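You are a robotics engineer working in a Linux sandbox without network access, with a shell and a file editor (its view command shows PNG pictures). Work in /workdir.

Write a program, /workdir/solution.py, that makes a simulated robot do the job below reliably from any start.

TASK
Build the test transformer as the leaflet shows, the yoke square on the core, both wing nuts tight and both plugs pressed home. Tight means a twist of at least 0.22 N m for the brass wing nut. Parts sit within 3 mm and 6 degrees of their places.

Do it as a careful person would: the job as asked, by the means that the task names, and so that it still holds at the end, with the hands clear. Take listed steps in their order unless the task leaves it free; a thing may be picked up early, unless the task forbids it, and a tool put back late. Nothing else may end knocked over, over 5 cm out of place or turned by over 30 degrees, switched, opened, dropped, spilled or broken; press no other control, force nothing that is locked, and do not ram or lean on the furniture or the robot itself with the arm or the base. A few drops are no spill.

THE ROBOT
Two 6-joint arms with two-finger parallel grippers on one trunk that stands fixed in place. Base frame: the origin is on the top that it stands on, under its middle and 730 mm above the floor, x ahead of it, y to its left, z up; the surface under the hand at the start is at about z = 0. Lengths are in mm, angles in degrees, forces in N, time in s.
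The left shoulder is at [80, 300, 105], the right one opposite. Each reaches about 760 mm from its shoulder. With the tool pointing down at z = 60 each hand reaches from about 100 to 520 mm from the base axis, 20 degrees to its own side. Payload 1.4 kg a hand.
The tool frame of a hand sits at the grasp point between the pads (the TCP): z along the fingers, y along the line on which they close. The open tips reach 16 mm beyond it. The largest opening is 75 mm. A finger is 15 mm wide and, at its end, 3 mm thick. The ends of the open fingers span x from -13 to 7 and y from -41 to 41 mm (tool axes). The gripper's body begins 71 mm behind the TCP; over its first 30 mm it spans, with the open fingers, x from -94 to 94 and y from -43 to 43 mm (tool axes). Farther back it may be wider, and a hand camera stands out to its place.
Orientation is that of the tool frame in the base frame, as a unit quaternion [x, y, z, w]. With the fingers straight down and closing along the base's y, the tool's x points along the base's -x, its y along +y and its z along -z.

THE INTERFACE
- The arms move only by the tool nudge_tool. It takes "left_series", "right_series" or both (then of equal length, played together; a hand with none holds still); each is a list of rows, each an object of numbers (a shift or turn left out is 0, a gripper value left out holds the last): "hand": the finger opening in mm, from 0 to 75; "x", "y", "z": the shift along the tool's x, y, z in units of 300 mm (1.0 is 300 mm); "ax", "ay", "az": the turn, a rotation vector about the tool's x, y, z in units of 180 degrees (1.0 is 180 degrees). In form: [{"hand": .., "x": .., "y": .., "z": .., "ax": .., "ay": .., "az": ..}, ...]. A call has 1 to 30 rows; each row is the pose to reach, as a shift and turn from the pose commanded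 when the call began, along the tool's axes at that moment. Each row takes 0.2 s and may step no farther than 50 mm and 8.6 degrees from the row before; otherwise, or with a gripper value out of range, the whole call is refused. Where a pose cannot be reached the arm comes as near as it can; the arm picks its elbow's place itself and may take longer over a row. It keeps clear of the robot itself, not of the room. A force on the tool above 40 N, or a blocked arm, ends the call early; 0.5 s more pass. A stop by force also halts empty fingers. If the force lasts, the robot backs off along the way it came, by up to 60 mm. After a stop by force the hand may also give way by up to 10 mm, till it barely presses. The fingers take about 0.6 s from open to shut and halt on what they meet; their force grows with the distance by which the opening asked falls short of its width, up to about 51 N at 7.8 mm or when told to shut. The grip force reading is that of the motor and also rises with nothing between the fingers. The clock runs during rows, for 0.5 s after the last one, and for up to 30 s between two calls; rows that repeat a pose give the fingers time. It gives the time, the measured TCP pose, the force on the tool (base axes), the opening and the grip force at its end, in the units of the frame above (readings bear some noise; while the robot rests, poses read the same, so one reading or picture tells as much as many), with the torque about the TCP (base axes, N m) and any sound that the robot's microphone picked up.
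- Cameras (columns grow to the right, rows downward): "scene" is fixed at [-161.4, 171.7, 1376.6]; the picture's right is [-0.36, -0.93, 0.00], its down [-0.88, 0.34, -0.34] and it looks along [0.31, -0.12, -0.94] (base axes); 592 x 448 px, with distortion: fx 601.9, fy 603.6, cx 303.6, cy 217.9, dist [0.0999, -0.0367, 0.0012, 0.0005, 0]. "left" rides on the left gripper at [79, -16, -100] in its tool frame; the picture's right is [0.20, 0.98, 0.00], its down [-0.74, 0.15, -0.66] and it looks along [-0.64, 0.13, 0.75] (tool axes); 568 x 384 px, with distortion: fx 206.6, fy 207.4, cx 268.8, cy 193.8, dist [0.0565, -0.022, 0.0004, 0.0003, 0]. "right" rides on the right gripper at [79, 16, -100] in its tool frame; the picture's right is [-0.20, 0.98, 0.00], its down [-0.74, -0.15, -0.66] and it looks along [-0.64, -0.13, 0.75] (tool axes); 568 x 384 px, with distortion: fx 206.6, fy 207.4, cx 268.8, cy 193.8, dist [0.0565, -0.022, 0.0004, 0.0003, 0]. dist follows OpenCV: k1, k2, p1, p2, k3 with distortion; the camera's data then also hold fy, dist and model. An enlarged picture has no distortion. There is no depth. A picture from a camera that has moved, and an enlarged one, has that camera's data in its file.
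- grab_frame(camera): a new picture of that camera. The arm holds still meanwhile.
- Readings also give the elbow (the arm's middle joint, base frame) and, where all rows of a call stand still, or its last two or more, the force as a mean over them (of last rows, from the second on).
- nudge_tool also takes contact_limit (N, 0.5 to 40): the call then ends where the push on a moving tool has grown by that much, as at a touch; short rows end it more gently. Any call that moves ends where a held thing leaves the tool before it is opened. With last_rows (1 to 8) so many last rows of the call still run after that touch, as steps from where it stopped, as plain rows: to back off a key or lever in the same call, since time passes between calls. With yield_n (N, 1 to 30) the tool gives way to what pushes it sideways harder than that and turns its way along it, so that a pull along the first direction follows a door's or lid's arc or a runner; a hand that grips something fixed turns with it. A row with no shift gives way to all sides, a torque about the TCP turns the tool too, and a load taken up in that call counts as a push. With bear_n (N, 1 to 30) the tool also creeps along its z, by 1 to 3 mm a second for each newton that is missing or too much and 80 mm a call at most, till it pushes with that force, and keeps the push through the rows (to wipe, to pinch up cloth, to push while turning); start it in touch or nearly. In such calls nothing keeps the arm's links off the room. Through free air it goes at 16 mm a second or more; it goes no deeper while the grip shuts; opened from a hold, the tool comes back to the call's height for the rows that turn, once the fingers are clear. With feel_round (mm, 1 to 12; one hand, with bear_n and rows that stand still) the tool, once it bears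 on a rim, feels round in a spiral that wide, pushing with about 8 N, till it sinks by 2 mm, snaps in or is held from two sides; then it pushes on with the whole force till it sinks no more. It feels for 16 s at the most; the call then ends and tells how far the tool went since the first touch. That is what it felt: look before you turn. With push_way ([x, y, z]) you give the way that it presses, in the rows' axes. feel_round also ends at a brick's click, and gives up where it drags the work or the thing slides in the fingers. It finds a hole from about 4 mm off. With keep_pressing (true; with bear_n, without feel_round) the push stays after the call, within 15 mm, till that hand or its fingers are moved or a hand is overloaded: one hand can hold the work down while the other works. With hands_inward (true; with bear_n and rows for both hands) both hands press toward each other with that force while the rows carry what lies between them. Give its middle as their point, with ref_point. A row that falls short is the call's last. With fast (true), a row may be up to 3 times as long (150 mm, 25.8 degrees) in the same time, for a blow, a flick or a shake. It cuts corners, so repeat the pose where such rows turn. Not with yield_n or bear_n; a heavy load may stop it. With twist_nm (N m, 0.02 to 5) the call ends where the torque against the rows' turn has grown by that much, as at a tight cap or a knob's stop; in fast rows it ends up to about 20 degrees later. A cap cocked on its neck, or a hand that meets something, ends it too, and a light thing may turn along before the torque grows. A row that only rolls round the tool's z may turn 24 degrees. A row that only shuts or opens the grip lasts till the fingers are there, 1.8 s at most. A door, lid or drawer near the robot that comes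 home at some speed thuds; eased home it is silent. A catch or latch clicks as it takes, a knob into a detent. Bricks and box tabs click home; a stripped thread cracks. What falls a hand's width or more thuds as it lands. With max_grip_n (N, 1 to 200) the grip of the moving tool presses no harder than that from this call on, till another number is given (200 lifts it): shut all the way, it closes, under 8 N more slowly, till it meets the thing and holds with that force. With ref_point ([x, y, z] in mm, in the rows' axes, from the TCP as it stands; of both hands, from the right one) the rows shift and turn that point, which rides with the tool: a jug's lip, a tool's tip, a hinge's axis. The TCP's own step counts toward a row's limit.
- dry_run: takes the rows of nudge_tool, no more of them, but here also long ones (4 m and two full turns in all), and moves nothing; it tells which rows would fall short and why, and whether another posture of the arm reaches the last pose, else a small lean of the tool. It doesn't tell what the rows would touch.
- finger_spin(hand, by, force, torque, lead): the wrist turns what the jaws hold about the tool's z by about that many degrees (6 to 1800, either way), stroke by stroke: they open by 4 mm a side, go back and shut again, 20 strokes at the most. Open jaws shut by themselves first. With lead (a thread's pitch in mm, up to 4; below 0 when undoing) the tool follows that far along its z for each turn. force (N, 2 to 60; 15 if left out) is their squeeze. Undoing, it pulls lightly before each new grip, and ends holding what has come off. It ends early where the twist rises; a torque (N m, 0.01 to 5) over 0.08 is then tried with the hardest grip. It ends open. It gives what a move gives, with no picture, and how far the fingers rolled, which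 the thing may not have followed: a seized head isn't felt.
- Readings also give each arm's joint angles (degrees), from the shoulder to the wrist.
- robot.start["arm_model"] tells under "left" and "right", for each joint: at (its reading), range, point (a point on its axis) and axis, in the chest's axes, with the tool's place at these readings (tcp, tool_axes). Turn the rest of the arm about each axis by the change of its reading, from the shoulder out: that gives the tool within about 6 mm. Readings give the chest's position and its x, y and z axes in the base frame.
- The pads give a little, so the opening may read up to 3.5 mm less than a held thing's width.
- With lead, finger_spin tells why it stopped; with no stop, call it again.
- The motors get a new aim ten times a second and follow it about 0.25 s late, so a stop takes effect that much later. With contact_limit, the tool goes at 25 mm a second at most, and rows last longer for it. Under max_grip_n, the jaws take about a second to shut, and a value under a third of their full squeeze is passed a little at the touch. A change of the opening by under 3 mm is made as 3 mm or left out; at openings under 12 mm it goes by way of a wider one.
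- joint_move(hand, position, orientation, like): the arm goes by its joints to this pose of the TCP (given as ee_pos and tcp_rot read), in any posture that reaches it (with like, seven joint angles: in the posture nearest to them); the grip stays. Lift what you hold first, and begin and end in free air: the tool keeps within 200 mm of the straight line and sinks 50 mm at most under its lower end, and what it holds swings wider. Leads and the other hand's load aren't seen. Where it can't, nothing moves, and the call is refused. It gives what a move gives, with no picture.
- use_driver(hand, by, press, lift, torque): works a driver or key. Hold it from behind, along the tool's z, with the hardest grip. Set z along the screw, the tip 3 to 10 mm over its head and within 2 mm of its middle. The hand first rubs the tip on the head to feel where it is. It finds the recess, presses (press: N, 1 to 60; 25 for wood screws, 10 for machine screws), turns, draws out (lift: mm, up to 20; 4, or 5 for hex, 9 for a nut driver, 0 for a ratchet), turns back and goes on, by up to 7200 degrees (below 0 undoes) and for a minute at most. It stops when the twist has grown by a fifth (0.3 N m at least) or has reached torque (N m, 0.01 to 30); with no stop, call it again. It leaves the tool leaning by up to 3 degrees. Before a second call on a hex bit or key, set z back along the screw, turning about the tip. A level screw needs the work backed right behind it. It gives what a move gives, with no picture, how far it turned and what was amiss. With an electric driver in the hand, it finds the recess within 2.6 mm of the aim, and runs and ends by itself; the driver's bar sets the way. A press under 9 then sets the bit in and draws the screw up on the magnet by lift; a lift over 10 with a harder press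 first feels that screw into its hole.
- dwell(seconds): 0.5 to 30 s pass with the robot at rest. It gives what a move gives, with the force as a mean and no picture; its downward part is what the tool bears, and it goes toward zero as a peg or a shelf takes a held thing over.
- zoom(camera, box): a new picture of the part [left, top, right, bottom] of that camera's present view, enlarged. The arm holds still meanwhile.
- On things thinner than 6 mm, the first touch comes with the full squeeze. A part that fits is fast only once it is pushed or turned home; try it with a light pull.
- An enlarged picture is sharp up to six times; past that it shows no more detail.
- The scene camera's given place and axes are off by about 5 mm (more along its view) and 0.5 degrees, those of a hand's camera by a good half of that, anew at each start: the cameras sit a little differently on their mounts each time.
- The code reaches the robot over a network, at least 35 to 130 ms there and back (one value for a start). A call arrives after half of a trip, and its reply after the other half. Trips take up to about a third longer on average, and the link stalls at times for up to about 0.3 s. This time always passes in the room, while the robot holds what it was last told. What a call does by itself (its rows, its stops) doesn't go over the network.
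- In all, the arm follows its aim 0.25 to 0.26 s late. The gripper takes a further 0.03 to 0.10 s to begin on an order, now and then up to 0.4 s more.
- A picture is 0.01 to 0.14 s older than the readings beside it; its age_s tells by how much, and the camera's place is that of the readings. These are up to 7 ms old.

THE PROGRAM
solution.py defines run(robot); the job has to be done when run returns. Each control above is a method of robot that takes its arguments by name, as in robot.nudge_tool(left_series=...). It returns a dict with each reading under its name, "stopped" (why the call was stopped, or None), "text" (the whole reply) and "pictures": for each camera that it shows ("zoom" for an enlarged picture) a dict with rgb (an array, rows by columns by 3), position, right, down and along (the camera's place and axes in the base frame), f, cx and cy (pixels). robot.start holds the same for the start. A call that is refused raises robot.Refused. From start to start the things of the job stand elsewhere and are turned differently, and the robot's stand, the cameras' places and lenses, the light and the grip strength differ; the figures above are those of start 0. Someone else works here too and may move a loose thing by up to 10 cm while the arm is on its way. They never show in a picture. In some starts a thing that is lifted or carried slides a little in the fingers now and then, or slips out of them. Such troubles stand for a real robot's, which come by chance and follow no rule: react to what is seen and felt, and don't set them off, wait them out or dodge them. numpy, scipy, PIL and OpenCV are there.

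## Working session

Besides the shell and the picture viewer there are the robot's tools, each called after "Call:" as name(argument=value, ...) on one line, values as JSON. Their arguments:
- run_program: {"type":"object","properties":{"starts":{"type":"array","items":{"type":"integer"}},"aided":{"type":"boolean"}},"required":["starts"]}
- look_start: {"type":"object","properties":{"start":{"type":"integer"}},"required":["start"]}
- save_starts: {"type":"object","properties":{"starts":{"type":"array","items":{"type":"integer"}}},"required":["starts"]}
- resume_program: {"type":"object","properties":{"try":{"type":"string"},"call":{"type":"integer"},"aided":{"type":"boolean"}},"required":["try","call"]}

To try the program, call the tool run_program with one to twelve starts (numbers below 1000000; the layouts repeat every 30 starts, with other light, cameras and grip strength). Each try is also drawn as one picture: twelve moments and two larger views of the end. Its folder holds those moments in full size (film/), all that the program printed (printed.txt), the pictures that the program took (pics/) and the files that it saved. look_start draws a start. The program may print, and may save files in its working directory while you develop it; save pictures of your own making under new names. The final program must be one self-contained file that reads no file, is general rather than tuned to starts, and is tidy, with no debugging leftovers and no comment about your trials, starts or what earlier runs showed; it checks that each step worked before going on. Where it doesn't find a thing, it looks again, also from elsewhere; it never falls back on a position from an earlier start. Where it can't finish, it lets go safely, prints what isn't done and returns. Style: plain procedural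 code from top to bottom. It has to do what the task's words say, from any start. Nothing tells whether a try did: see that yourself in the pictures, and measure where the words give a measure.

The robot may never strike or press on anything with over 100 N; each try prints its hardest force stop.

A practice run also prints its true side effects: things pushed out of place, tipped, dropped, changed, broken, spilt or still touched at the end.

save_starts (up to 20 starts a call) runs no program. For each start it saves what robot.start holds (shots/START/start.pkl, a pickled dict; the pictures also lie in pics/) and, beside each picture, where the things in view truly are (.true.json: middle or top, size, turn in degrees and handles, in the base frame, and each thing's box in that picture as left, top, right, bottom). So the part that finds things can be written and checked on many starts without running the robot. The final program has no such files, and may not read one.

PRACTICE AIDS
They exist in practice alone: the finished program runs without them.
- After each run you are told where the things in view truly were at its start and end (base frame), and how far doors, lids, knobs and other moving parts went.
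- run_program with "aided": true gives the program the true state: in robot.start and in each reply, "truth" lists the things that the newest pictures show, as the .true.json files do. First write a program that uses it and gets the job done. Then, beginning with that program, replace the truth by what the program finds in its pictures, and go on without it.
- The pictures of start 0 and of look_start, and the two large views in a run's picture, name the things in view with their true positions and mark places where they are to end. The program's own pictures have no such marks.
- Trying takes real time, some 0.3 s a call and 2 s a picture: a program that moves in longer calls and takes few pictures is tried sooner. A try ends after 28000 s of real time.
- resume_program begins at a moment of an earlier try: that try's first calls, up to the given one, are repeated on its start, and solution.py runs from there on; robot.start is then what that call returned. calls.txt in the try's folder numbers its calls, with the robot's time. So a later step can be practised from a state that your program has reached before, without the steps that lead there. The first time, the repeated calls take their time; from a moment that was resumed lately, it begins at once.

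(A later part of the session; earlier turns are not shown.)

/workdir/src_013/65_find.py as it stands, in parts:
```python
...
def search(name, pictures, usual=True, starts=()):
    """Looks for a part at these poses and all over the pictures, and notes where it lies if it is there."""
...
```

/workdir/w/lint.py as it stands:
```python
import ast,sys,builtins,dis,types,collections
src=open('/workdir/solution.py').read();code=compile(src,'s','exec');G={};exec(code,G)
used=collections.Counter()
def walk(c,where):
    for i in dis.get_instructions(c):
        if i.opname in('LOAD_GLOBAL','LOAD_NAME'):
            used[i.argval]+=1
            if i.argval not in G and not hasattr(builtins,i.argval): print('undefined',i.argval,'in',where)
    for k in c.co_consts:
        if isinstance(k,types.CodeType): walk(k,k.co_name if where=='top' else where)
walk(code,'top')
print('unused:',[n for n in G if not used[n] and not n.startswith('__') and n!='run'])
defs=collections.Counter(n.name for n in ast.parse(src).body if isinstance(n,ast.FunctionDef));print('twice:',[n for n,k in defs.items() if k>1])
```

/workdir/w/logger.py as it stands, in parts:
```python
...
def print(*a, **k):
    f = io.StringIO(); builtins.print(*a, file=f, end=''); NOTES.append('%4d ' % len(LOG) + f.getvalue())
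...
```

View /workdir/w/a.png

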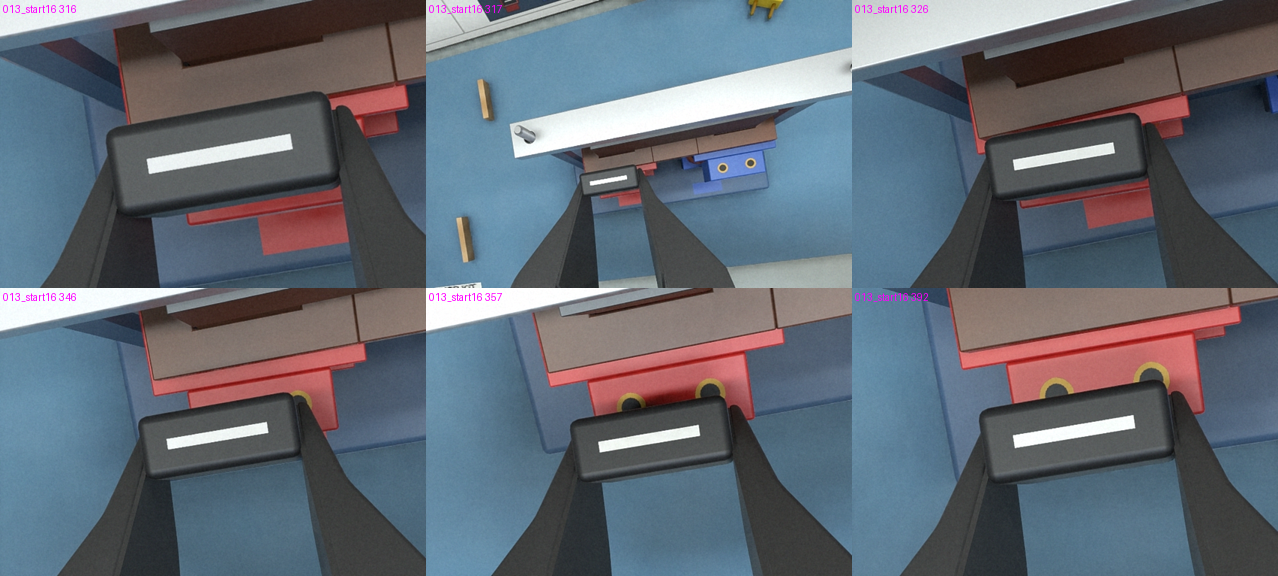

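```bash
cd /workdir; cat > w/tab.py <<'E'
import re,sys,glob,collections
out=collections.defaultdict(list)
for d in sorted(glob.glob('/workdir/runs/%s_start*'%sys.argv[1]),key=lambda d:int(d.split('start')[-1])):
    n=d.split('start')[-1];cur=None
    def flush(res):
        global cur
        if cur and cur['dabs']+(res=='X'): out[cur['kind']].append('%s:%s%s%s d%d%s'%(n,cur['side'][0],cur['tilt'],'' if cur['final'] else '~',cur['dabs'],res))
        cur=None
    for l in open(d+'/notes.txt'):
        m=re.search(r'PLAN (.*) (left|right) (True|False) tilt \d+ > (\d+)',l)
        if m: flush('?');cur=dict(kind=m[1].split()[-1] if 'plug' not in m[1] else m[1],side=m[2],final=m[3]=='True',tilt=m[4],dabs=0)
        elif cur and ' dab ' in l: cur['dabs']+=1
        elif 'WRONG place' in l: flush('X')
        elif 'DONE' in l: flush('')
for k,v in out.items(): print(k,' | '.join(v))
E
python3 w/tab.py 013
```

```text
spacer 1:l15 d2 | 1:r15 d2 | 3:l15 d2 | 3:r10 d2 | 4:l15 d2 | 4:r15 d2 | 6:l20 d2 | 6:r20 d2 | 7:l15 d2 | 7:r30 d4 | 9:l15 d2 | 9:r15 d2 | 10:l15 d2 | 10:r35 d2 | 11:l20 d2 | 11:r15 d3 | 12:l20 d2 | 12:r15 d2 | 13:l10 d2 | 13:r15 d2 | 15:l15 d2 | 15:r15 d2 | 16:l15 d2 | 16:r20 d2
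coil 1:r45 d3 | 1:r35 d2 | 3:l35 d2 | 3:r45 d4 | 4:l35 d2 | 4:r35 d2 | 6:l35 d2 | 6:r35 d2 | 7:l35 d2 | 7:r40 d4 | 9:l45~ d0X | 9:r40 d2 | 9:r40 d2 | 10:l40 d2 | 10:r40 d2 | 11:l40 d2 | 11:r45 d2 | 12:l40 d2 | 12:r40 d2 | 13:r45 d2 | 13:r45 d2 | 15:l40 d5 | 15:r40 d3 | 16:l40~ d0X | 16:r40 d2 | 16:r35 d2
plate 1:l20 d4 | 3:l20 d2 | 4:l20 d2 | 6:l25 d2 | 7:l10 d2 | 9:l20 d2 | 10:l10 d2 | 11:l20 d2 | 12:l25 d2 | 13:l10 d2 | 15:l15 d2? | 15:l20 d2 | 16:l20 d2
yoke 1:l20 d7 | 3:l20 d3 | 4:l20 d3 | 6:l25 d3 | 7:l15 d0X | 7:l10 d2 | 9:l25 d2 | 10:l15 d3 | 11:l25 d2 | 12:l25 d3 | 13:l15 d3 | 15:l15 d4 | 16:l20 d2
bar 1:l30 d0X | 1:l30 d3 | 3:l30 d35X | 3:l25 d32X | 3:r20 d2 | 4:l30 d34 | 6:l35 d4 | 7:l30 d7 | 9:l30 d2 | 10:l25 d9 | 11:l30 d4 | 12:l35 d5 | 13:l20 d32X | 13:l20 d32X | 13:r30 d35 | 15:l25 d32X | 15:l25 d3 | 16:l25 d2
bridging plug 1:r45 d5 | 4:r45 d6? | 6:r45 d5 | 7:l55 d15 | 9:r45 d4? | 10:r45 d6 | 11:r45 d3 | 12:l45 d3 | 16:r40 d32X
lamp plug 1:r45 d5 | 4:l45 d3 | 6:r50 d5X | 6:l45 d3X | 7:r45 d3 | 9:r40 d3 | 10:r45 d3 | 11:r45 d3 | 12:l45 d3
nut 1:r30 d2X | 1:r30 d2 | 3:r35 d3 | 4:r61~ d0X | 4:r63~ d0X | 6:r25 d2 | 6:r20 d3 | 7:r61~ d0X | 7:l20 d3 | 9:r30 d0X | 9:r30 d4 | 9:r20 d2 | 10:l30 d1X | 10:r45 d0X | 10:l20 d4 | 10:r61~ d0X | 12:r25 d18? | 12:r25 d0X | 15:r40 d4 | 15:r61~ d0X | 15:r60~ d0X | 15:r63~ d0X | 15:r20 d0X | 15:r35 d0X | 15:l25 d0X | 15:l25 d0X
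```

```bash
cd /workdir; for s in 4 15; do grep -vE "SNAP|moved in" runs/013_start$s/notes.txt | sed -n '/PLAN bar/,/DONE bar/p' | grep -vE "pair .* met 0.[7-9]" | cut -c1-100 | head -30; done
```

```text
 184  325.1 PLAN bar left True tilt 30 > 30 width 22 to [352.61  -0.41 146.  ]
 187  333.5 see bar met 1.00 like 0.76 seen 0.43 n 221
 189  335.2 see bar met 0.92 like 0.88 seen 0.52 n 236
 190    at part [ 0.65  1.42 -0.52 -0.22  0.05  0.03] 0.1
 191    closed bar 20.8 of 22
 193  339.6 held bar met 0.89 like 0.57 seen 0.60 n 199
 195  343.7 held bar met 0.89 like 0.75 seen 0.60 n 201
 197  347.4 stand met 0.79 like 0.06 seen 0.04 n 237
 198    dab 0 miss [ 1.1   0.15 41.14 -1.12 -0.64  0.14] height 42.8 entry 22
 200    dab 1 miss [ 3.64  0.25 21.58 -0.24 -0.85  0.06] height 23.4 entry 22
 202    dab 2 miss [-0.04 -0.47 21.32 -0.41 -0.94 -0.03] height 23.8 entry 22
 204    dab 3 miss [-1.11 -2.96 21.41 -0.37 -0.55  0.11] height 23.2 entry 22
 206    dab 4 miss [-1.82 -2.02 21.93 -0.02 -0.36  0.23] height 22.0 entry 22
 208    dab 5 miss [-1.9  -2.31 21.45 -0.33  0.73 -0.09] height 19.7 entry 22
 210    dab 6 miss [ 3.15  2.18 21.5   0.34 -0.07 -0.1 ] height 20.1 entry 22
 212    dab 7 miss [-1.36 -0.72 20.83 -0.76  0.79 -0.23] height 19.9 entry 22
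 214    dab 8 miss [ 3.75  2.79 20.42  1.09 -0.33  0.11] height 21.8 entry 22
 216    dab 9 miss [-1.71 -0.92 21.42  0.4   0.11  0.23] height 21.8 entry 22
 218    dab 10 miss [-3.19 -2.13 21.24  0.52 -0.23 -0.17] height 20.4 entry 22
 220    dab 11 miss [-2.37 -2.63 20.75 -0.84  0.47 -0.01] height 18.7 entry 22
 222    dab 12 miss [ 6.16  3.22 21.34  0.45 -0.15 -0.24] height 19.9 entry 22
 224    dab 13 miss [-1.96 -2.93 20.86 -0.79  0.12  0.08] height 19.2 entry 22
 226    dab 14 miss [ 1.92  2.61 21.21  0.54 -0.19  0.05] height 20.3 entry 22
 228    dab 15 miss [-1.97 -2.43 20.65 -0.92  0.46 -0.29] height 19.7 entry 22
 231  396.3 stand met 0.82 like -0.03 seen 0.02 n 194
 232    dab 0 miss [ 6.22  5.08 19.93  0.29 -0.51  0.08] height 20.4 entry 22
 234    dab 1 miss [ 2.24 -1.02 21.09 -0.58 -0.97 -0.34] height 22.7 entry 22
 236    dab 2 miss [-1.18 -3.13 21.53 -0.31 -0.32  0.03] height 21.9 entry 22
 238    dab 3 miss [-1.93 -2.47 21.83  0.09 -0.43  0.23] height 20.4 entry 22
 240    dab 4 miss [ 2.4   1.16 21.86 -0.09  0.11 -0.27] height 20.3 entry 22
 233  434.1 PLAN bar left True tilt 25 > 25 width 22 to [299.6   49.73 146.  ]
 236  445.6 see bar met 1.00 like 0.84 seen 0.41 n 222
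 238  447.3 see bar met 0.87 like 0.84 seen 0.48 n 222
 239    at part [-0.43 -0.74 -0.75 -0.02  0.07 -0.15] 0.9
 240    closed bar 20.9 of 22
 242  451.8 held bar met 0.78 like 0.84 seen 0.52 n 181
 245  459.5 held bar met 0.90 like 0.83 seen 0.51 n 182
 247  463.6 stand met 0.90 like 0.32 seen 0.10 n 253
 248    dab 0 miss [ 2.5   0.11 38.29  0.16  1.53 -0.25] height 38.7 entry 22
 250    dab 1 miss [-3.2  -5.46 21.25 -0.46 -0.87  0.58] height 19.1 entry 22
 252    dab 2 miss [ 8.61  5.59 21.45  0.29 -1.39 -0.14] height 21.0 entry 22
 254    dab 3 miss [ 1.91  1.74 16.95 -0.23  0.39  0.63] height 17.3 entry 22
 256    dab 4 miss [-1.95 -4.64 21.91 -0.05 -0.36 -1.05] height 21.2 entry 22
 258    dab 5 miss [-0.97 -0.84 21.5   0.25 -1.27 -0.18] height 21.1 entry 22
 260    dab 6 miss [ 3.1   3.85 15.59 -0.12  3.26  0.72] height 16.1 entry 22
 262    dab 7 miss [-0.16  0.98 21.31 -0.48  0.03 -0.74] height 22.6 entry 22
 264    dab 8 miss [-1.47 -5.07 21.45  0.29 -1.47  0.27] height 21.3 entry 22
 266    dab 9 miss [-2.26 -0.73 21.94  0.02 -0.32 -0.02] height 20.8 entry 22
 268    dab 10 miss [-0.93 -1.69 20.46 -1.03  0.74 -0.26] height 19.6 entry 22
 270    dab 11 miss [ 3.78  3.55 21.48  0.34  0.37  0.26] height 20.6 entry 22
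 272    dab 12 miss [-1.34  0.7  21.48  0.3  -0.85  0.1 ] height 20.8 entry 22
 274    dab 13 miss [ 1.22 -2.4  21.29  0.48  0.29 -0.02] height 20.5 entry 22
 276    dab 14 miss [-2.07 -3.03 21.57 -0.29 -0.14  0.01] height 19.0 entry 22
 278    dab 15 miss [ 2.14  4.23 21.76  0.16  0.22 -0.58] height 20.8 entry 22
 281  512.2 stand met 0.86 like 0.44 seen 0.41 n 297
 282    dab 0 miss [ 1.3   0.88 15.49 -0.29  0.4   0.32] height 15.9 entry 22
 284    dab 1 miss [ 3.19 -0.46 21.37 -0.37 -1.02  0.34] height 22.4 entry 22
 286    dab 2 miss [-1.36 -3.14 21.91 -0.04 -0.49 -0.26] height 21.2 entry 22
 288    dab 3 miss [-1.56 -2.59 20.82 -0.81 -0.31 -0.25] height 19.2 entry 22
 290    dab 4 miss [ 2.85  3.22 21.25  0.52 -0.15  0.04] height 20.5 entry 22
```

```bash
cd /workdir; for s in 3 4 13 15; do echo == $s; grep -vE "SNAP|moved in" runs/013_start$s/notes.txt | sed -n '/PLAN bar/,/DONE bar/p' | awk '/dab 15/{n++} n==2{print; if(++k>11) exit}' | cut -c1-100; done; cat src/20_fit.py | sed -n 55,134p; sed -n '/^def judge/,/^def guesses/p' src/25_paint.py
```

```text
== 3
 253    dab 15 miss [ 6.27  1.97 21.46  0.38 -0.07  0.14] height 20.6 entry 22
 255  407.0 stand met 0.73 like 0.00 seen 0.00 n 26
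 256  407.0 pair bar met 0.65 like 0.45 seen 0.98 n 165
 256  407.0 pair stand met 0.76 like 0.00 seen 0.00 n 21
 256    dab 0 miss [ 0.7  -2.15 20.31 -0.23  0.11 -0.39] height 20.6 entry 22
 258  410.0 pair bar met 0.68 like 0.42 seen 0.99 n 168
 258  410.0 pair stand met 0.73 like 0.00 seen 0.00 n 22
 258    dab 1 miss [ 0.8   0.94 20.73 -0.88 -0.3  -0.16] height 21.3 entry 22
 260  412.7 pair bar met 0.69 like 0.36 seen 0.99 n 175
 260  412.7 pair stand met 0.78 like 0.01 seen 0.00 n 23
 260    dab 2 miss [  1.37 -13.54  21.57  -0.29  -0.15  -0.  ] height 23.4 entry 22
 262  415.9 pair bar met 0.67 like 0.39 seen 0.99 n 171
== 4
 262    dab 15 miss [ 1.54  3.7  21.32 -0.46 -0.29  0.12] height 21.7 entry 22
 264  444.1 stand met 0.50 like 0.10 seen 0.01 n 36
 265  444.1 pair bar met 0.78 like 0.59 seen 0.95 n 165
 265  444.1 pair stand met 0.58 like 0.01 seen 0.01 n 26
 266  444.1 held bar met 0.74 like 0.63 seen 0.95 n 226
 267  444.1 pair bar met 0.87 like 0.60 seen 0.95 n 167
 267  444.1 pair stand met 0.60 like 0.09 seen 0.01 n 25
 267    dab 0 miss [-2.94 -4.91 23.38 -0.86  1.82 -1.06] height 24.8 entry 22
 269  448.1 pair bar met 0.86 like 0.62 seen 0.95 n 167
 269  448.1 pair stand met 0.65 like 0.00 seen 0.00 n 23
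 269    dab 1 miss [ 1.06 -2.23 17.12 -0.46 -0.41 -0.13] height 17.8 entry 22
 270    borne 3.5 [ 1.25  0.8   0.08 -0.03 -0.59  0.18]
== 13
 255    dab 15 miss [ 4.63  2.5  21.22  0.52 -0.39  0.17] height 21.4 entry 22
 257  429.5 stand met 0.59 like 0.00 seen 0.00 n 29
 258  429.5 pair bar met 0.78 like 0.50 seen 0.89 n 156
 258  429.5 pair stand met 0.92 like 0.00 seen 0.00 n 13
 259  429.5 held bar met 0.85 like 0.64 seen 0.90 n 220
 260  429.5 pair bar met 0.90 like 0.52 seen 0.90 n 159
 260  429.5 pair stand met 0.37 like 0.20 seen 0.01 n 19
 260  429.5 WENT WRONG place bar
 263  436.8 held bar met 0.84 like 0.68 seen 0.90 n 228
 265  440.7 held bar met 0.87 like 0.33 seen 0.84 n 224
 266    borne 3.0 [ 2.3   0.66  4.4  -0.22 -0.4   0.41]
 269    sits? bar [ 107.52  268.99 -125.52   -0.17   -1.24   -0.07]
== 15
 312    dab 15 miss [ 2.47 -2.23 21.88  0.04  0.7   0.4 ] height 21.4 entry 22
 314  553.0 stand met 1.00 like 0.00 seen 0.00 n 16
 315  553.0 pair bar met 0.92 like 0.60 seen 0.84 n 155
 315  553.0 pair stand met 0.89 like 0.00 seen 0.00 n 9
 316  553.0 held bar met 0.79 like 0.75 seen 0.84 n 211
 317  553.0 pair bar met 0.91 like 0.61 seen 0.84 n 155
 317  553.0 pair stand met 1.00 like 0.00 seen 0.00 n 9
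 317  553.0 WENT WRONG place bar
 320  560.7 held bar met 0.85 like 0.63 seen 0.84 n 213
 323  568.7 held bar met 0.86 like 0.73 seen 0.84 n 213
 324    borne 3.0 [ 1.51  0.9   2.62  0.22 -0.16  0.03]
 327    sits? bar [ 110.43  272.84 -123.95    0.2     0.24    0.16]
    return edges[keep[~hidden(points[keep], [(shape, pose, -0.12), *screens])]]


def project_edges(edges, pose, picture):
    """The samples' pixels and the normals of the edges there."""
    points = apply(pose, edges[:, :3])
    pixels = to_pixels(picture, points)
    way = unit(to_pixels(picture, points + 0.1 * edges[:, 3:6] @ pose[:3, :3].T) - pixels)
    return pixels, way[:, ::-1] * (-1, 1)


def find_steps(picture, pixels, normals, reach):
    """The three clearest steps in colour across each sample: their offsets and their weights."""
    offsets = np.arange(-reach - 2, reach + 3, dtype=float)
    line = pixels[:, None] + offsets[:, None] * normals[:, None]
    sideways = normals[:, None, ::-1] * (-1.5, 1.5)
    profile = sum(sample(picture["image"], line + k * sideways) for k in (-1, 0, 1)) / 3
    step = norm(profile[:, 2:] - profile[:, :-2]) / 2
    a, b, c = step[:, :-2], step[:, 1:-1], step[:, 2:]
    peak = np.where((b >= a) & (b > c) & (b > picture["grain"]), b, 0)
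    place = offsets[2:-2] + 0.5 * (a - c) / np.minimum(a - 2 * b + c, -1e-6)
    best = np.argsort(-peak, axis=1)[:, :3]
    peak, place = np.take_along_axis(peak, best, 1), np.take_along_axis(place, best, 1)
    return np.where(peak > 0, place, 1e3), peak / (peak + 3 * picture["grain"]) * np.sqrt(peak / (peak[:, :1] + 1e-6))


def edge_jacobian(edges, pose, picture, normals):
    """How the samples move across their edges as the model shifts and turns in its own frame."""
    points = apply(pose, edges[:, :3])
    slope = np.c_[normals, -(normals * points[:, :2]).sum(1) / points[:, 2]] * (picture["f"] / points[:, 2:])
    slope = slope @ pose[:3, :3]
    return np.c_[slope, np.radians(np.cross(edges[:, :3], slope))]


def refine(shape, pose, pictures, screens, doubt, reaches=(8, 5, 3, 2), prior=None):
    """Fits the pose of a model in the camera's frame; doubt is the covariance of the prior pose.

    Gives the pose, the share of the visible edges that were met, their number, and what the
    pictures tell about the pose as an information matrix. It also gives the model's axis across which
    the fewest edges were met, as a slide of one pixel, and the share of those that were.
    """
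    prior, stiffness = pose if prior is None else prior, np.linalg.inv(doubt)
    fit = {"pose": pose, "met": 0.0, "count": 0, "information": np.zeros((6, 6)), "support": 0.0, "slide": np.zeros(3)}
    for reach in reaches:
        views = []
        for picture in pictures:
            edges = seen_edges(shape, pose, picture, screens)
            if len(edges) > 5:
                pixels, normals = project_edges(edges, pose, picture)
                views.append((picture, edges, pixels, normals, *find_steps(picture, pixels, normals, reach)))
        if not views:
            break
        for width in (0.6 * reach, 0.45 * reach, 0.35 * reach, 0.3 * reach):
            rows, misses, weights = [], [], []
            for picture, edges, pixels, normals, place, clear in views:
                miss = place - ((to_pixels(picture, apply(pose, edges[:, :3])) - pixels) * normals).sum(1)[:, None]
                weight = clear / (1 + (miss / width) ** 2) ** 2
                best = np.arange(len(edges)), weight.argmax(1)
                rows.append(edge_jacobian(edges, pose, picture, normals))
                misses.append(miss[best])
                weights.append(weight[best])
            rows, misses, weights = np.vstack(rows), np.concatenate(misses), np.concatenate(weights)
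            information = rows.T @ (rows * weights[:, None]) / max(width, 1.0) ** 2 / 2
            pull = rows.T @ (weights * misses) / max(width, 1.0) ** 2 / 2 + stiffness @ to_six(inv(pose) @ prior)
            pose = pose @ from_six(np.linalg.solve(information + stiffness, pull))
        telling = rows[:, :3] ** 2
        shares = (telling[np.abs(misses) < 1.5].sum(0) + telling.max()) / (telling.sum(0) + telling.max())
        fit = {"pose": pose, "met": np.mean(np.abs(misses) < 1.0), "count": len(misses), "information": information,
               "support": shares.min(), "slide": np.eye(3)[shares.argmin()] / np.sqrt(telling[:, shares.argmin()].max() + 1e-6)}
    return fit


def prepare(shot, mat):
    """An enlarged picture, made ready for fitting."""
    image = cv2.GaussianBlur(shot["rgb"].astype(np.float32), (0, 0), 0.8)
    grain = np.median(norm(image[::4, 2::4] - image[::4, :-2:4][:, :image[:, 2::4].shape[1]])) / 2
    return {"image": image, "f": shot["f"], "middle": np.array([shot["cx"], shot["cy"]]), "grain": 1.2 + 1.5 * grain,
            "mat": mat}


def judge(fit, shape, picture, depths):
    """Adds to a fit how much of the model is in view, and its worth from 0 to 1."""
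    like, seen = likeness(shape, fit["pose"][None], picture, depths, 28)
    worth = (fit["met"] * np.clip(like[0] + 0.35, 0, 1) + 0.4 * max(like[0] - 0.65, 0)) * min(1, fit["count"] / 30)
    return dict(fit, seen=seen[0], like=like[0], worth=worth)


def match(shape, pose, picture, screens, doubt, good=0.75, depths=None):
    """Fits a model that is near this pose: by its edges, and unless that is good, by its paints first.

    A fit that could slide along the edges which it has met is also tried farther along them.
    """
    depths = depth_map(picture, screens) if depths is None else depths
    random, fits = np.random.default_rng(2), []

    def fit_from(first, prior, reaches=(8, 5, 3, 2)):
        return judge(refine(shape, first, [picture], screens, doubt, reaches, prior), shape, picture, depths)

    for attempt in range(7):
        if attempt == 1:
            aligned = align_paints(shape, pose, picture, depths, doubt)
        first = pose if attempt == 0 else aligned
        if attempt > 1:
            first = first @ from_six(0.35 * random.multivariate_normal(np.zeros(6), doubt, method="eigh"))
        fits.append(fit_from(first, pose) if attempt == 1 else fit_from(first, pose, (16, 11, 8, 5, 3, 2)))
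        if fits[-1]["worth"] > good + 0.1 - 0.03 * attempt:
            break
    best = max(fits, key=lambda fit: fit["worth"])
    if best["support"] > 0.45 or best["met"] < 0.45:
        return best
    slides = [shift(*pixels * best["slide"]) for pixels in (-47, -37, -27, -17, -8, 8, 17, 27, 37, 47)]
    fits = [fit_from(best["pose"] @ slide, pose @ slide) for slide in slides]
    return max([best] + [fit for fit in fits if fit["support"] > 0.45], key=lambda fit: fit["worth"] + 0.3 * fit["support"])


def blobs(picture, paint, size, camera, height, depths, area):
    """The places at this height, inside the area, where unexplained patches of a paint and of that size show."""
    rows, columns = depths.shape
    pixels = np.stack(np.meshgrid(np.arange(columns), np.arange(rows)), -1) * 4.0
    rays = np.dstack([(pixels - picture["middle"]) / picture["f"], np.ones(depths.shape)]) @ camera[:3, :3].T
    far = (height - camera[2, 3]) / np.minimum(rays[..., 2], -0.05)
    places = camera[:3, 3] + rays * far[..., None]
    inside = ((places[..., :2] > area[0]) & (places[..., :2] < area[1])).all(-1) & np.isinf(depths)
    if not inside.any():
        return []
    patch = cv2.resize(paint_map(picture, paint), (columns, rows), interpolation=cv2.INTER_AREA) * inside
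    sigma = 0.3 * size * picture["f"] / np.median(far[inside]) / 4
    strength = cv2.GaussianBlur(patch, (0, 0), sigma) - 0.6 * cv2.GaussianBlur(patch, (0, 0), 2.5 * sigma)
    peaks = (strength == cv2.dilate(strength, np.ones((2 * int(sigma) + 3,) * 2))) & (strength > 0.1)
    return places[peaks][np.argsort(-strength[peaks])][:5]


def planar_doubt(shape, pose, *deviations):
    """A doubt along the base's axes about a model's middle, in the model's own frame."""
    lever = carry(inv(pose) @ shift(*apply(pose, shape["corners"].mean(0))))
    return lever @ spread(*deviations) @ lever.T


def guesses(shape, ways, picture, camera, depths, area):
```

```bash
cd /workdir && wc -l src/* && cat mk.sh && cat src/00_head* src/10_shapes* src/15_parts*
```

```text
   107 src/00_head.py
   124 src/10_shapes.py
    26 src/15_parts.py
   134 src/20_fit.py
   173 src/25_paint.py
   130 src/30_arm.py
   152 src/40_room.py
   132 src/50_move.py
    87 src/60_look.py
   280 src/65_find.py
   211 src/70_grips.py
   359 src/75_handle.py
   198 src/80_nuts.py
   105 src/90_build.py
  2218 total
#!/bin/bash
# mk.sh [experiment.py]: builds solution.py
cd /workdir
if [ -n "$1" ]; then cat src/*.py w/logger.py "$@" > solution.py; else cat src/*.py > solution.py; fi
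python3 w/lint.py; wc -l solution.py
"""Builds the test transformer of the leaflet with two arms and their hand cameras.

Every part is a small solid model whose edges are fitted to enlarged pictures. The
fits also calibrate the arms, whose readings are off by degrees, and guide each part
onto its place. Lengths are in mm, angles in degrees, poses are 4 x 4 matrices.
"""
from contextlib import suppress
from functools import lru_cache

import cv2
import numpy as np
from scipy.spatial import ConvexHull
from scipy.spatial.transform import Rotation

cv2.setNumThreads(1)
EYE = np.eye(4)
SIDES = ("left", "right")
S = {}  # all that is known at present: readings, commands, calibration, parts


# ---------------------------------------------------------------- poses

def shift(x=0.0, y=0.0, z=0.0):
    pose = np.eye(4)
    pose[:3, 3] = x, y, z
    return pose


def turn(axis, degrees):
    i, j = {"x": (1, 2), "y": (2, 0), "z": (0, 1)}[axis]
    pose = np.eye(4)
    pose[i, i] = pose[j, j] = np.cos(np.radians(degrees))
    pose[j, i] = np.sin(np.radians(degrees))
    pose[i, j] = -pose[j, i]
    return pose


def inv(pose):
    back = np.eye(4)
    back[:3, :3] = pose[:3, :3].T
    back[:3, 3] = -pose[:3, :3].T @ pose[:3, 3]
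    return back


def apply(pose, points):
    return np.asarray(points, float) @ pose[:3, :3].T + pose[:3, 3]


def from_six(six):
    """The pose of a shift and a rotation vector."""
    pose = shift(*six[:3])
    pose[:3, :3] = cv2.Rodrigues(np.radians(np.asarray(six[3:], float)))[0]
    return pose


def to_six(pose):
    return np.r_[pose[:3, 3], np.degrees(Rotation.from_matrix(pose[:3, :3]).as_rotvec())]


def carry(pose):
    """The matrix that takes a small shift and turn from a pose's own frame into the outer one."""
    x, y, z = np.radians(pose[:3, 3])
    matrix = np.kron(np.eye(2), pose[:3, :3])
    matrix[:3, 3:] = np.array([[0, -z, y], [z, 0, -x], [-y, x, 0]]) @ pose[:3, :3]
    return matrix


def spread(*deviations):
    return np.diag(np.square(deviations, dtype=float))


def between(a, b, share):
    return a @ from_six(share * to_six(inv(a) @ b))


def apart(a, b):
    """How far two poses are from each other: (mm, degrees)."""
    six = to_six(inv(a) @ b)
    return norm(six[:3]), norm(six[3:])


def miss_of(pose, place):
    """The shift and the turn, along the base's axes, that take a place to a pose."""
    return np.r_[(pose - place)[:3, 3], to_six(pose @ inv(place))[3:]]


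def moved(pose, six):
    """A pose shifted, and turned about its own origin, along the base's axes."""
    return shift(*pose[:3, 3]) @ from_six(six) @ shift(*-pose[:3, 3]) @ pose


def norm(v):
    return np.linalg.norm(v, axis=-1)


def unit(v):
    return v / np.maximum(norm(v), 1e-9)[..., None]


def wrap(degrees, period=360.0):
    return (degrees + period / 2) % period - period / 2


def bearing(v):
    return np.degrees(np.arctan2(v[1], v[0]))


# ---------------------------------------------------------------- solid models

def block(x, y, z, rounded=0.0):
    """The corner points of a box with these ranges."""
    corners = np.array([(a, b, c) for a in x for b in y for c in z], float)
    if not rounded:
        return corners
    out = np.sign(corners - corners.mean(0))
    ways = unit(np.array([(a, b, 3 - a - b) for a in range(4) for b in range(4 - a)], float))
    return (corners[:, None] + rounded * out[:, None] * (ways - 1)).reshape(-1, 3)


def rod(x, y, rings, facets=16):
    """The points of an upright round body with rings of (radius, z)."""
    a = np.arange(facets) * 2 * np.pi / facets
    return np.vstack([np.c_[x + r * np.cos(a), y + r * np.sin(a), np.full(facets, z)] for r, z in rings])


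def faces_of(points):
    planes = ConvexHull(points).equations
    return planes[np.unique(planes.round(4), axis=0, return_index=True)[1]]


def edges_of(points, spacing):
    """Samples of a convex body's edges: point, direction, both faces' normals, length, sharpness."""
    hull, rows = ConvexHull(points), []
    for i, corners in enumerate(hull.simplices):
        for k, j in enumerate(hull.neighbors[i]):
            n1, n2 = hull.equations[i, :3], hull.equations[j, :3]
            if j > i and n1 @ n2 < 0.9999:
                a, b = points[corners[k - 1]], points[corners[k - 2]]
                count = int(np.ceil(norm(b - a) / spacing))
                along = a + (b - a) * ((np.arange(count) + 0.5) / count)[:, None]
                rest = np.r_[unit(b - a), n1, n2, norm(b - a) / count, n1 @ n2 < 0.6]
                rows.append(np.c_[along, np.tile(rest, (count, 1))])
    return np.vstack(rows)


def model(bodies=(), fill=(), outlines=(), hollows=(), spacing=1.0):
    """Bodies and fill are (paint, points) and hide things; bodies, outlines and hollows have edges."""
    edges = [edges_of(p, spacing) for p in (*[p for _, p in bodies], *outlines)]
    for points in hollows:
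        rim = edges_of(points, spacing)
        rim[:, 6:12] = 0
        edges.append(rim[rim[:, 13] > 0])
    paints, solids = zip(*bodies, *fill)
    low, high = np.array([p.min(0) for p in solids]), np.array([p.max(0) for p in solids])
    return {"edges": np.vstack([np.zeros((0, 14)), *edges]), "paints": paints,
            "faces": [faces_of(p) for p in solids], "middles": (low + high) / 2, "halves": (high - low) / 2,
            "corners": block(*zip(low.min(0), high.max(0)))}


def pierced(paint, x, y, z, at=(0.0,)):
    """A slab with square holes for the core's legs, as the arguments of model()."""
    h = 13.6
    cuts = [-y] + [c + s for c in at for s in (-h, h)] + [y]
    fill = [block((-x, -h), (-y, y), z), block((h, x), (-y, y), z)]
    fill += [block((-x, x), cuts[i:i + 2], z) for i in range(0, len(cuts), 2)]
    return {"fill": [(paint, p) for p in fill], "outlines": [block((-x, x), (-y, y), z)],
            "hollows": [block((-h, h), (c - h, c + h), z) for c in at]}


def stand_model(*more):
    bodies = [("slate", block((-60, 60), (-105, 105), (14, 28.4), 3.6)), ("dark", block((-13, 13), (-29, 29), (28, 54))), *more]
    for s, paint in ((1, "red"), (-1, "blue")):
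        bodies += [("dark", block((-13, 13), (s * 29, s * 55), (28, 120))),
                   ("any", rod(0, s * 90, [(6, 28), (6, 145.7)], 6)),
                   ("any", rod(0, s * 90, [(3, 145.7), (3, 167.2), (2.2, 168)])),
                   (paint, block((-54, -42), (s * 27, s * 57), (27, 28.5)))]
        bodies += [("dark", block((t * 13.3, t * 23.8), (s * 18.2, s * 65.7), (28.3, 53.8))) for t in (1, -1)]
    return model(bodies, spacing=1.5)


def coil_model(paint):
    top, bottom = pierced(paint, 28, 28, (47.5, 50)), pierced(paint, 28, 28, (0, 2.5))
    winding = [("copper", block((-25, 25), (-25, 25), (2.5, 44), 3))]
    sockets = [rod(-36.1, y, [(r, 49), (r, 50)], 24) for y in (-9.5, 9.5) for r in (2.3, 3.6)]
    return model([(paint, block((-44, -25), (-18.8, 18.8), (31, 50)))], top["fill"] + bottom["fill"] + winding,
                 top["outlines"] + bottom["outlines"], top["hollows"] + sockets)


def nut_model():
    wing = [(6.5, 1.25), (16.5, 7.9), (17, 9.3), (17, 17.6), (16.3, 19.2), (15.2, 19.9), (10.9, 19.9), (9.9, 19.3), (6.5, 12.1)]
    wings = [np.array([(x, s * y, z) for x in (-1.5, 1.5) for y, z in wing]) for s in (1, -1)]
    return model([("brass", p) for p in (rod(0, 0, [(7.5, 0), (7.5, 11)], 32), *wings)],
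                 hollows=[rod(0, 0, [(3.36, 0), (3.36, 11)], 24)], spacing=0.7)


def plug_model(paint, height, extras=()):
    pins = [("brass", rod(0, y, [(1.88, 0), (1.88, -14), (1.1, -15)])) for y in (-9.5, 9.5)]
    return model([(paint, block((-6.5, 6.5), (-16, 16), (0, height), 2)), *pins, *extras], spacing=0.8)


BULB = rod(0, 0, [(5.9 * np.cos(a), 28.45 + 5.9 * np.sin(a)) for a in np.radians(range(-50, 76, 25))])
SHAPES = {
    "stand": stand_model(),
    "stand with bar": stand_model(("steel", block((-11, 11), (-102, 102), (146, 154)))),
    "spacer": model(**pierced("tan", 24, 24, (0, 8))),
    "red coil": coil_model("red"),
    "blue coil": coil_model("blue"),
    "plate": model(**pierced("brown", 24, 68, (0, 6), (-42, 42))),
    "yoke": model([("dark", block((-13, 13), (-55, 55), (0, 26)))]),
    "bar": model([("steel", block((-11, 11), (-102, 102), (0, 8)))],
                 hollows=[rod(0, y, [(3.7, 7), (3.7, 8)], 24) for y in (-90, 90)]),
    "nut": nut_model(),
    "bridging plug": plug_model("dark", 26),
    "lamp plug": plug_model("yellow", 18, [("any", rod(0, 0, [(5, 18), (5, 22.45)])), ("any", BULB)]),
    "holder": model([("tan", block((-15, 15), (-65, 65), (0, 16)))],
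                    hollows=[rod(0, y, [(2.7, 15), (2.7, 16)]) for y in (-49.5, -30.5, 30.5, 49.5)]),
    "plate rack": model([("tan", block((-30, 30), (s * 59.4, s * 67), (0, 11.8))) for s in (1, -1)]),
    "bar rack": model([("tan", block((-24.6, 24.6), (s * 56.2, s * 63.6), (0, 11.8))) for s in (1, -1)]),
}


def tips_model(opening):
    """The outlines of the fingertips."""
    points = np.array([(5.1, 0, 14.8), (6.2, 0, 13.7), (-5.4, 0, 14.8), (5.1, 1.5, 14.8), (6.2, 2.55, 13.7), (-5.4, 1.5, 14.8),
                       (6.05, -0.1, -6), (-23.1, -0.1, -6), (6.05, 6.2, -6), (-23.1, 3, -6)])
    tips = model([("dark", (points + (0, opening / 2, 0)) * (1, s, 1)) for s in (1, -1)], spacing=0.4)
    tips["edges"] = tips["edges"][tips["edges"][:, 2] > -5.5]
    tips["edges"][:, 13] = 0
    return tips


# ---------------------------------------------------------------- the parts and how they may lie

MAT = 10.0
ROUND, HALF, QUARTER = range(0, 360, 15), range(0, 180, 12), range(0, 90, 15)
ON_SIDE = [turn("y", 90), turn("x", 90), turn("x", -90), turn("x", 180)]


def resting(shape, attitude=EYE, raised=0.0):
    """The pose in which a model lies on the mat in this attitude."""
    return shift(0, 0, MAT + raised - apply(attitude, shape["edges"][:, :3])[:, 2].min()) @ attitude


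def rests(kind):
    """How a part may lie, the usual ways first: (pose, the turns about the vertical that differ)."""
    shape = SHAPES[kind]
    if kind in ("plate", "bar"):
        return [(resting(shape, raised=12), HALF), (resting(shape), HALF)]
    if kind.endswith("coil"):
        return [(resting(shape, attitude), ROUND) for attitude in (EYE, *ON_SIDE)]
    if kind.endswith("plug"):
        return [(resting(shape, turn("y", 90)), ROUND), (resting(shape, raised=1), HALF), (resting(shape, turn("x", 90)), ROUND)]
    if kind == "nut":
        return [(resting(shape), HALF)] + [(resting(shape, turn("y", 90) @ turn("z", a)), ROUND) for a in (19.5, -19.5)]
    return [(resting(shape), QUARTER if kind == "spacer" else HALF)]
```

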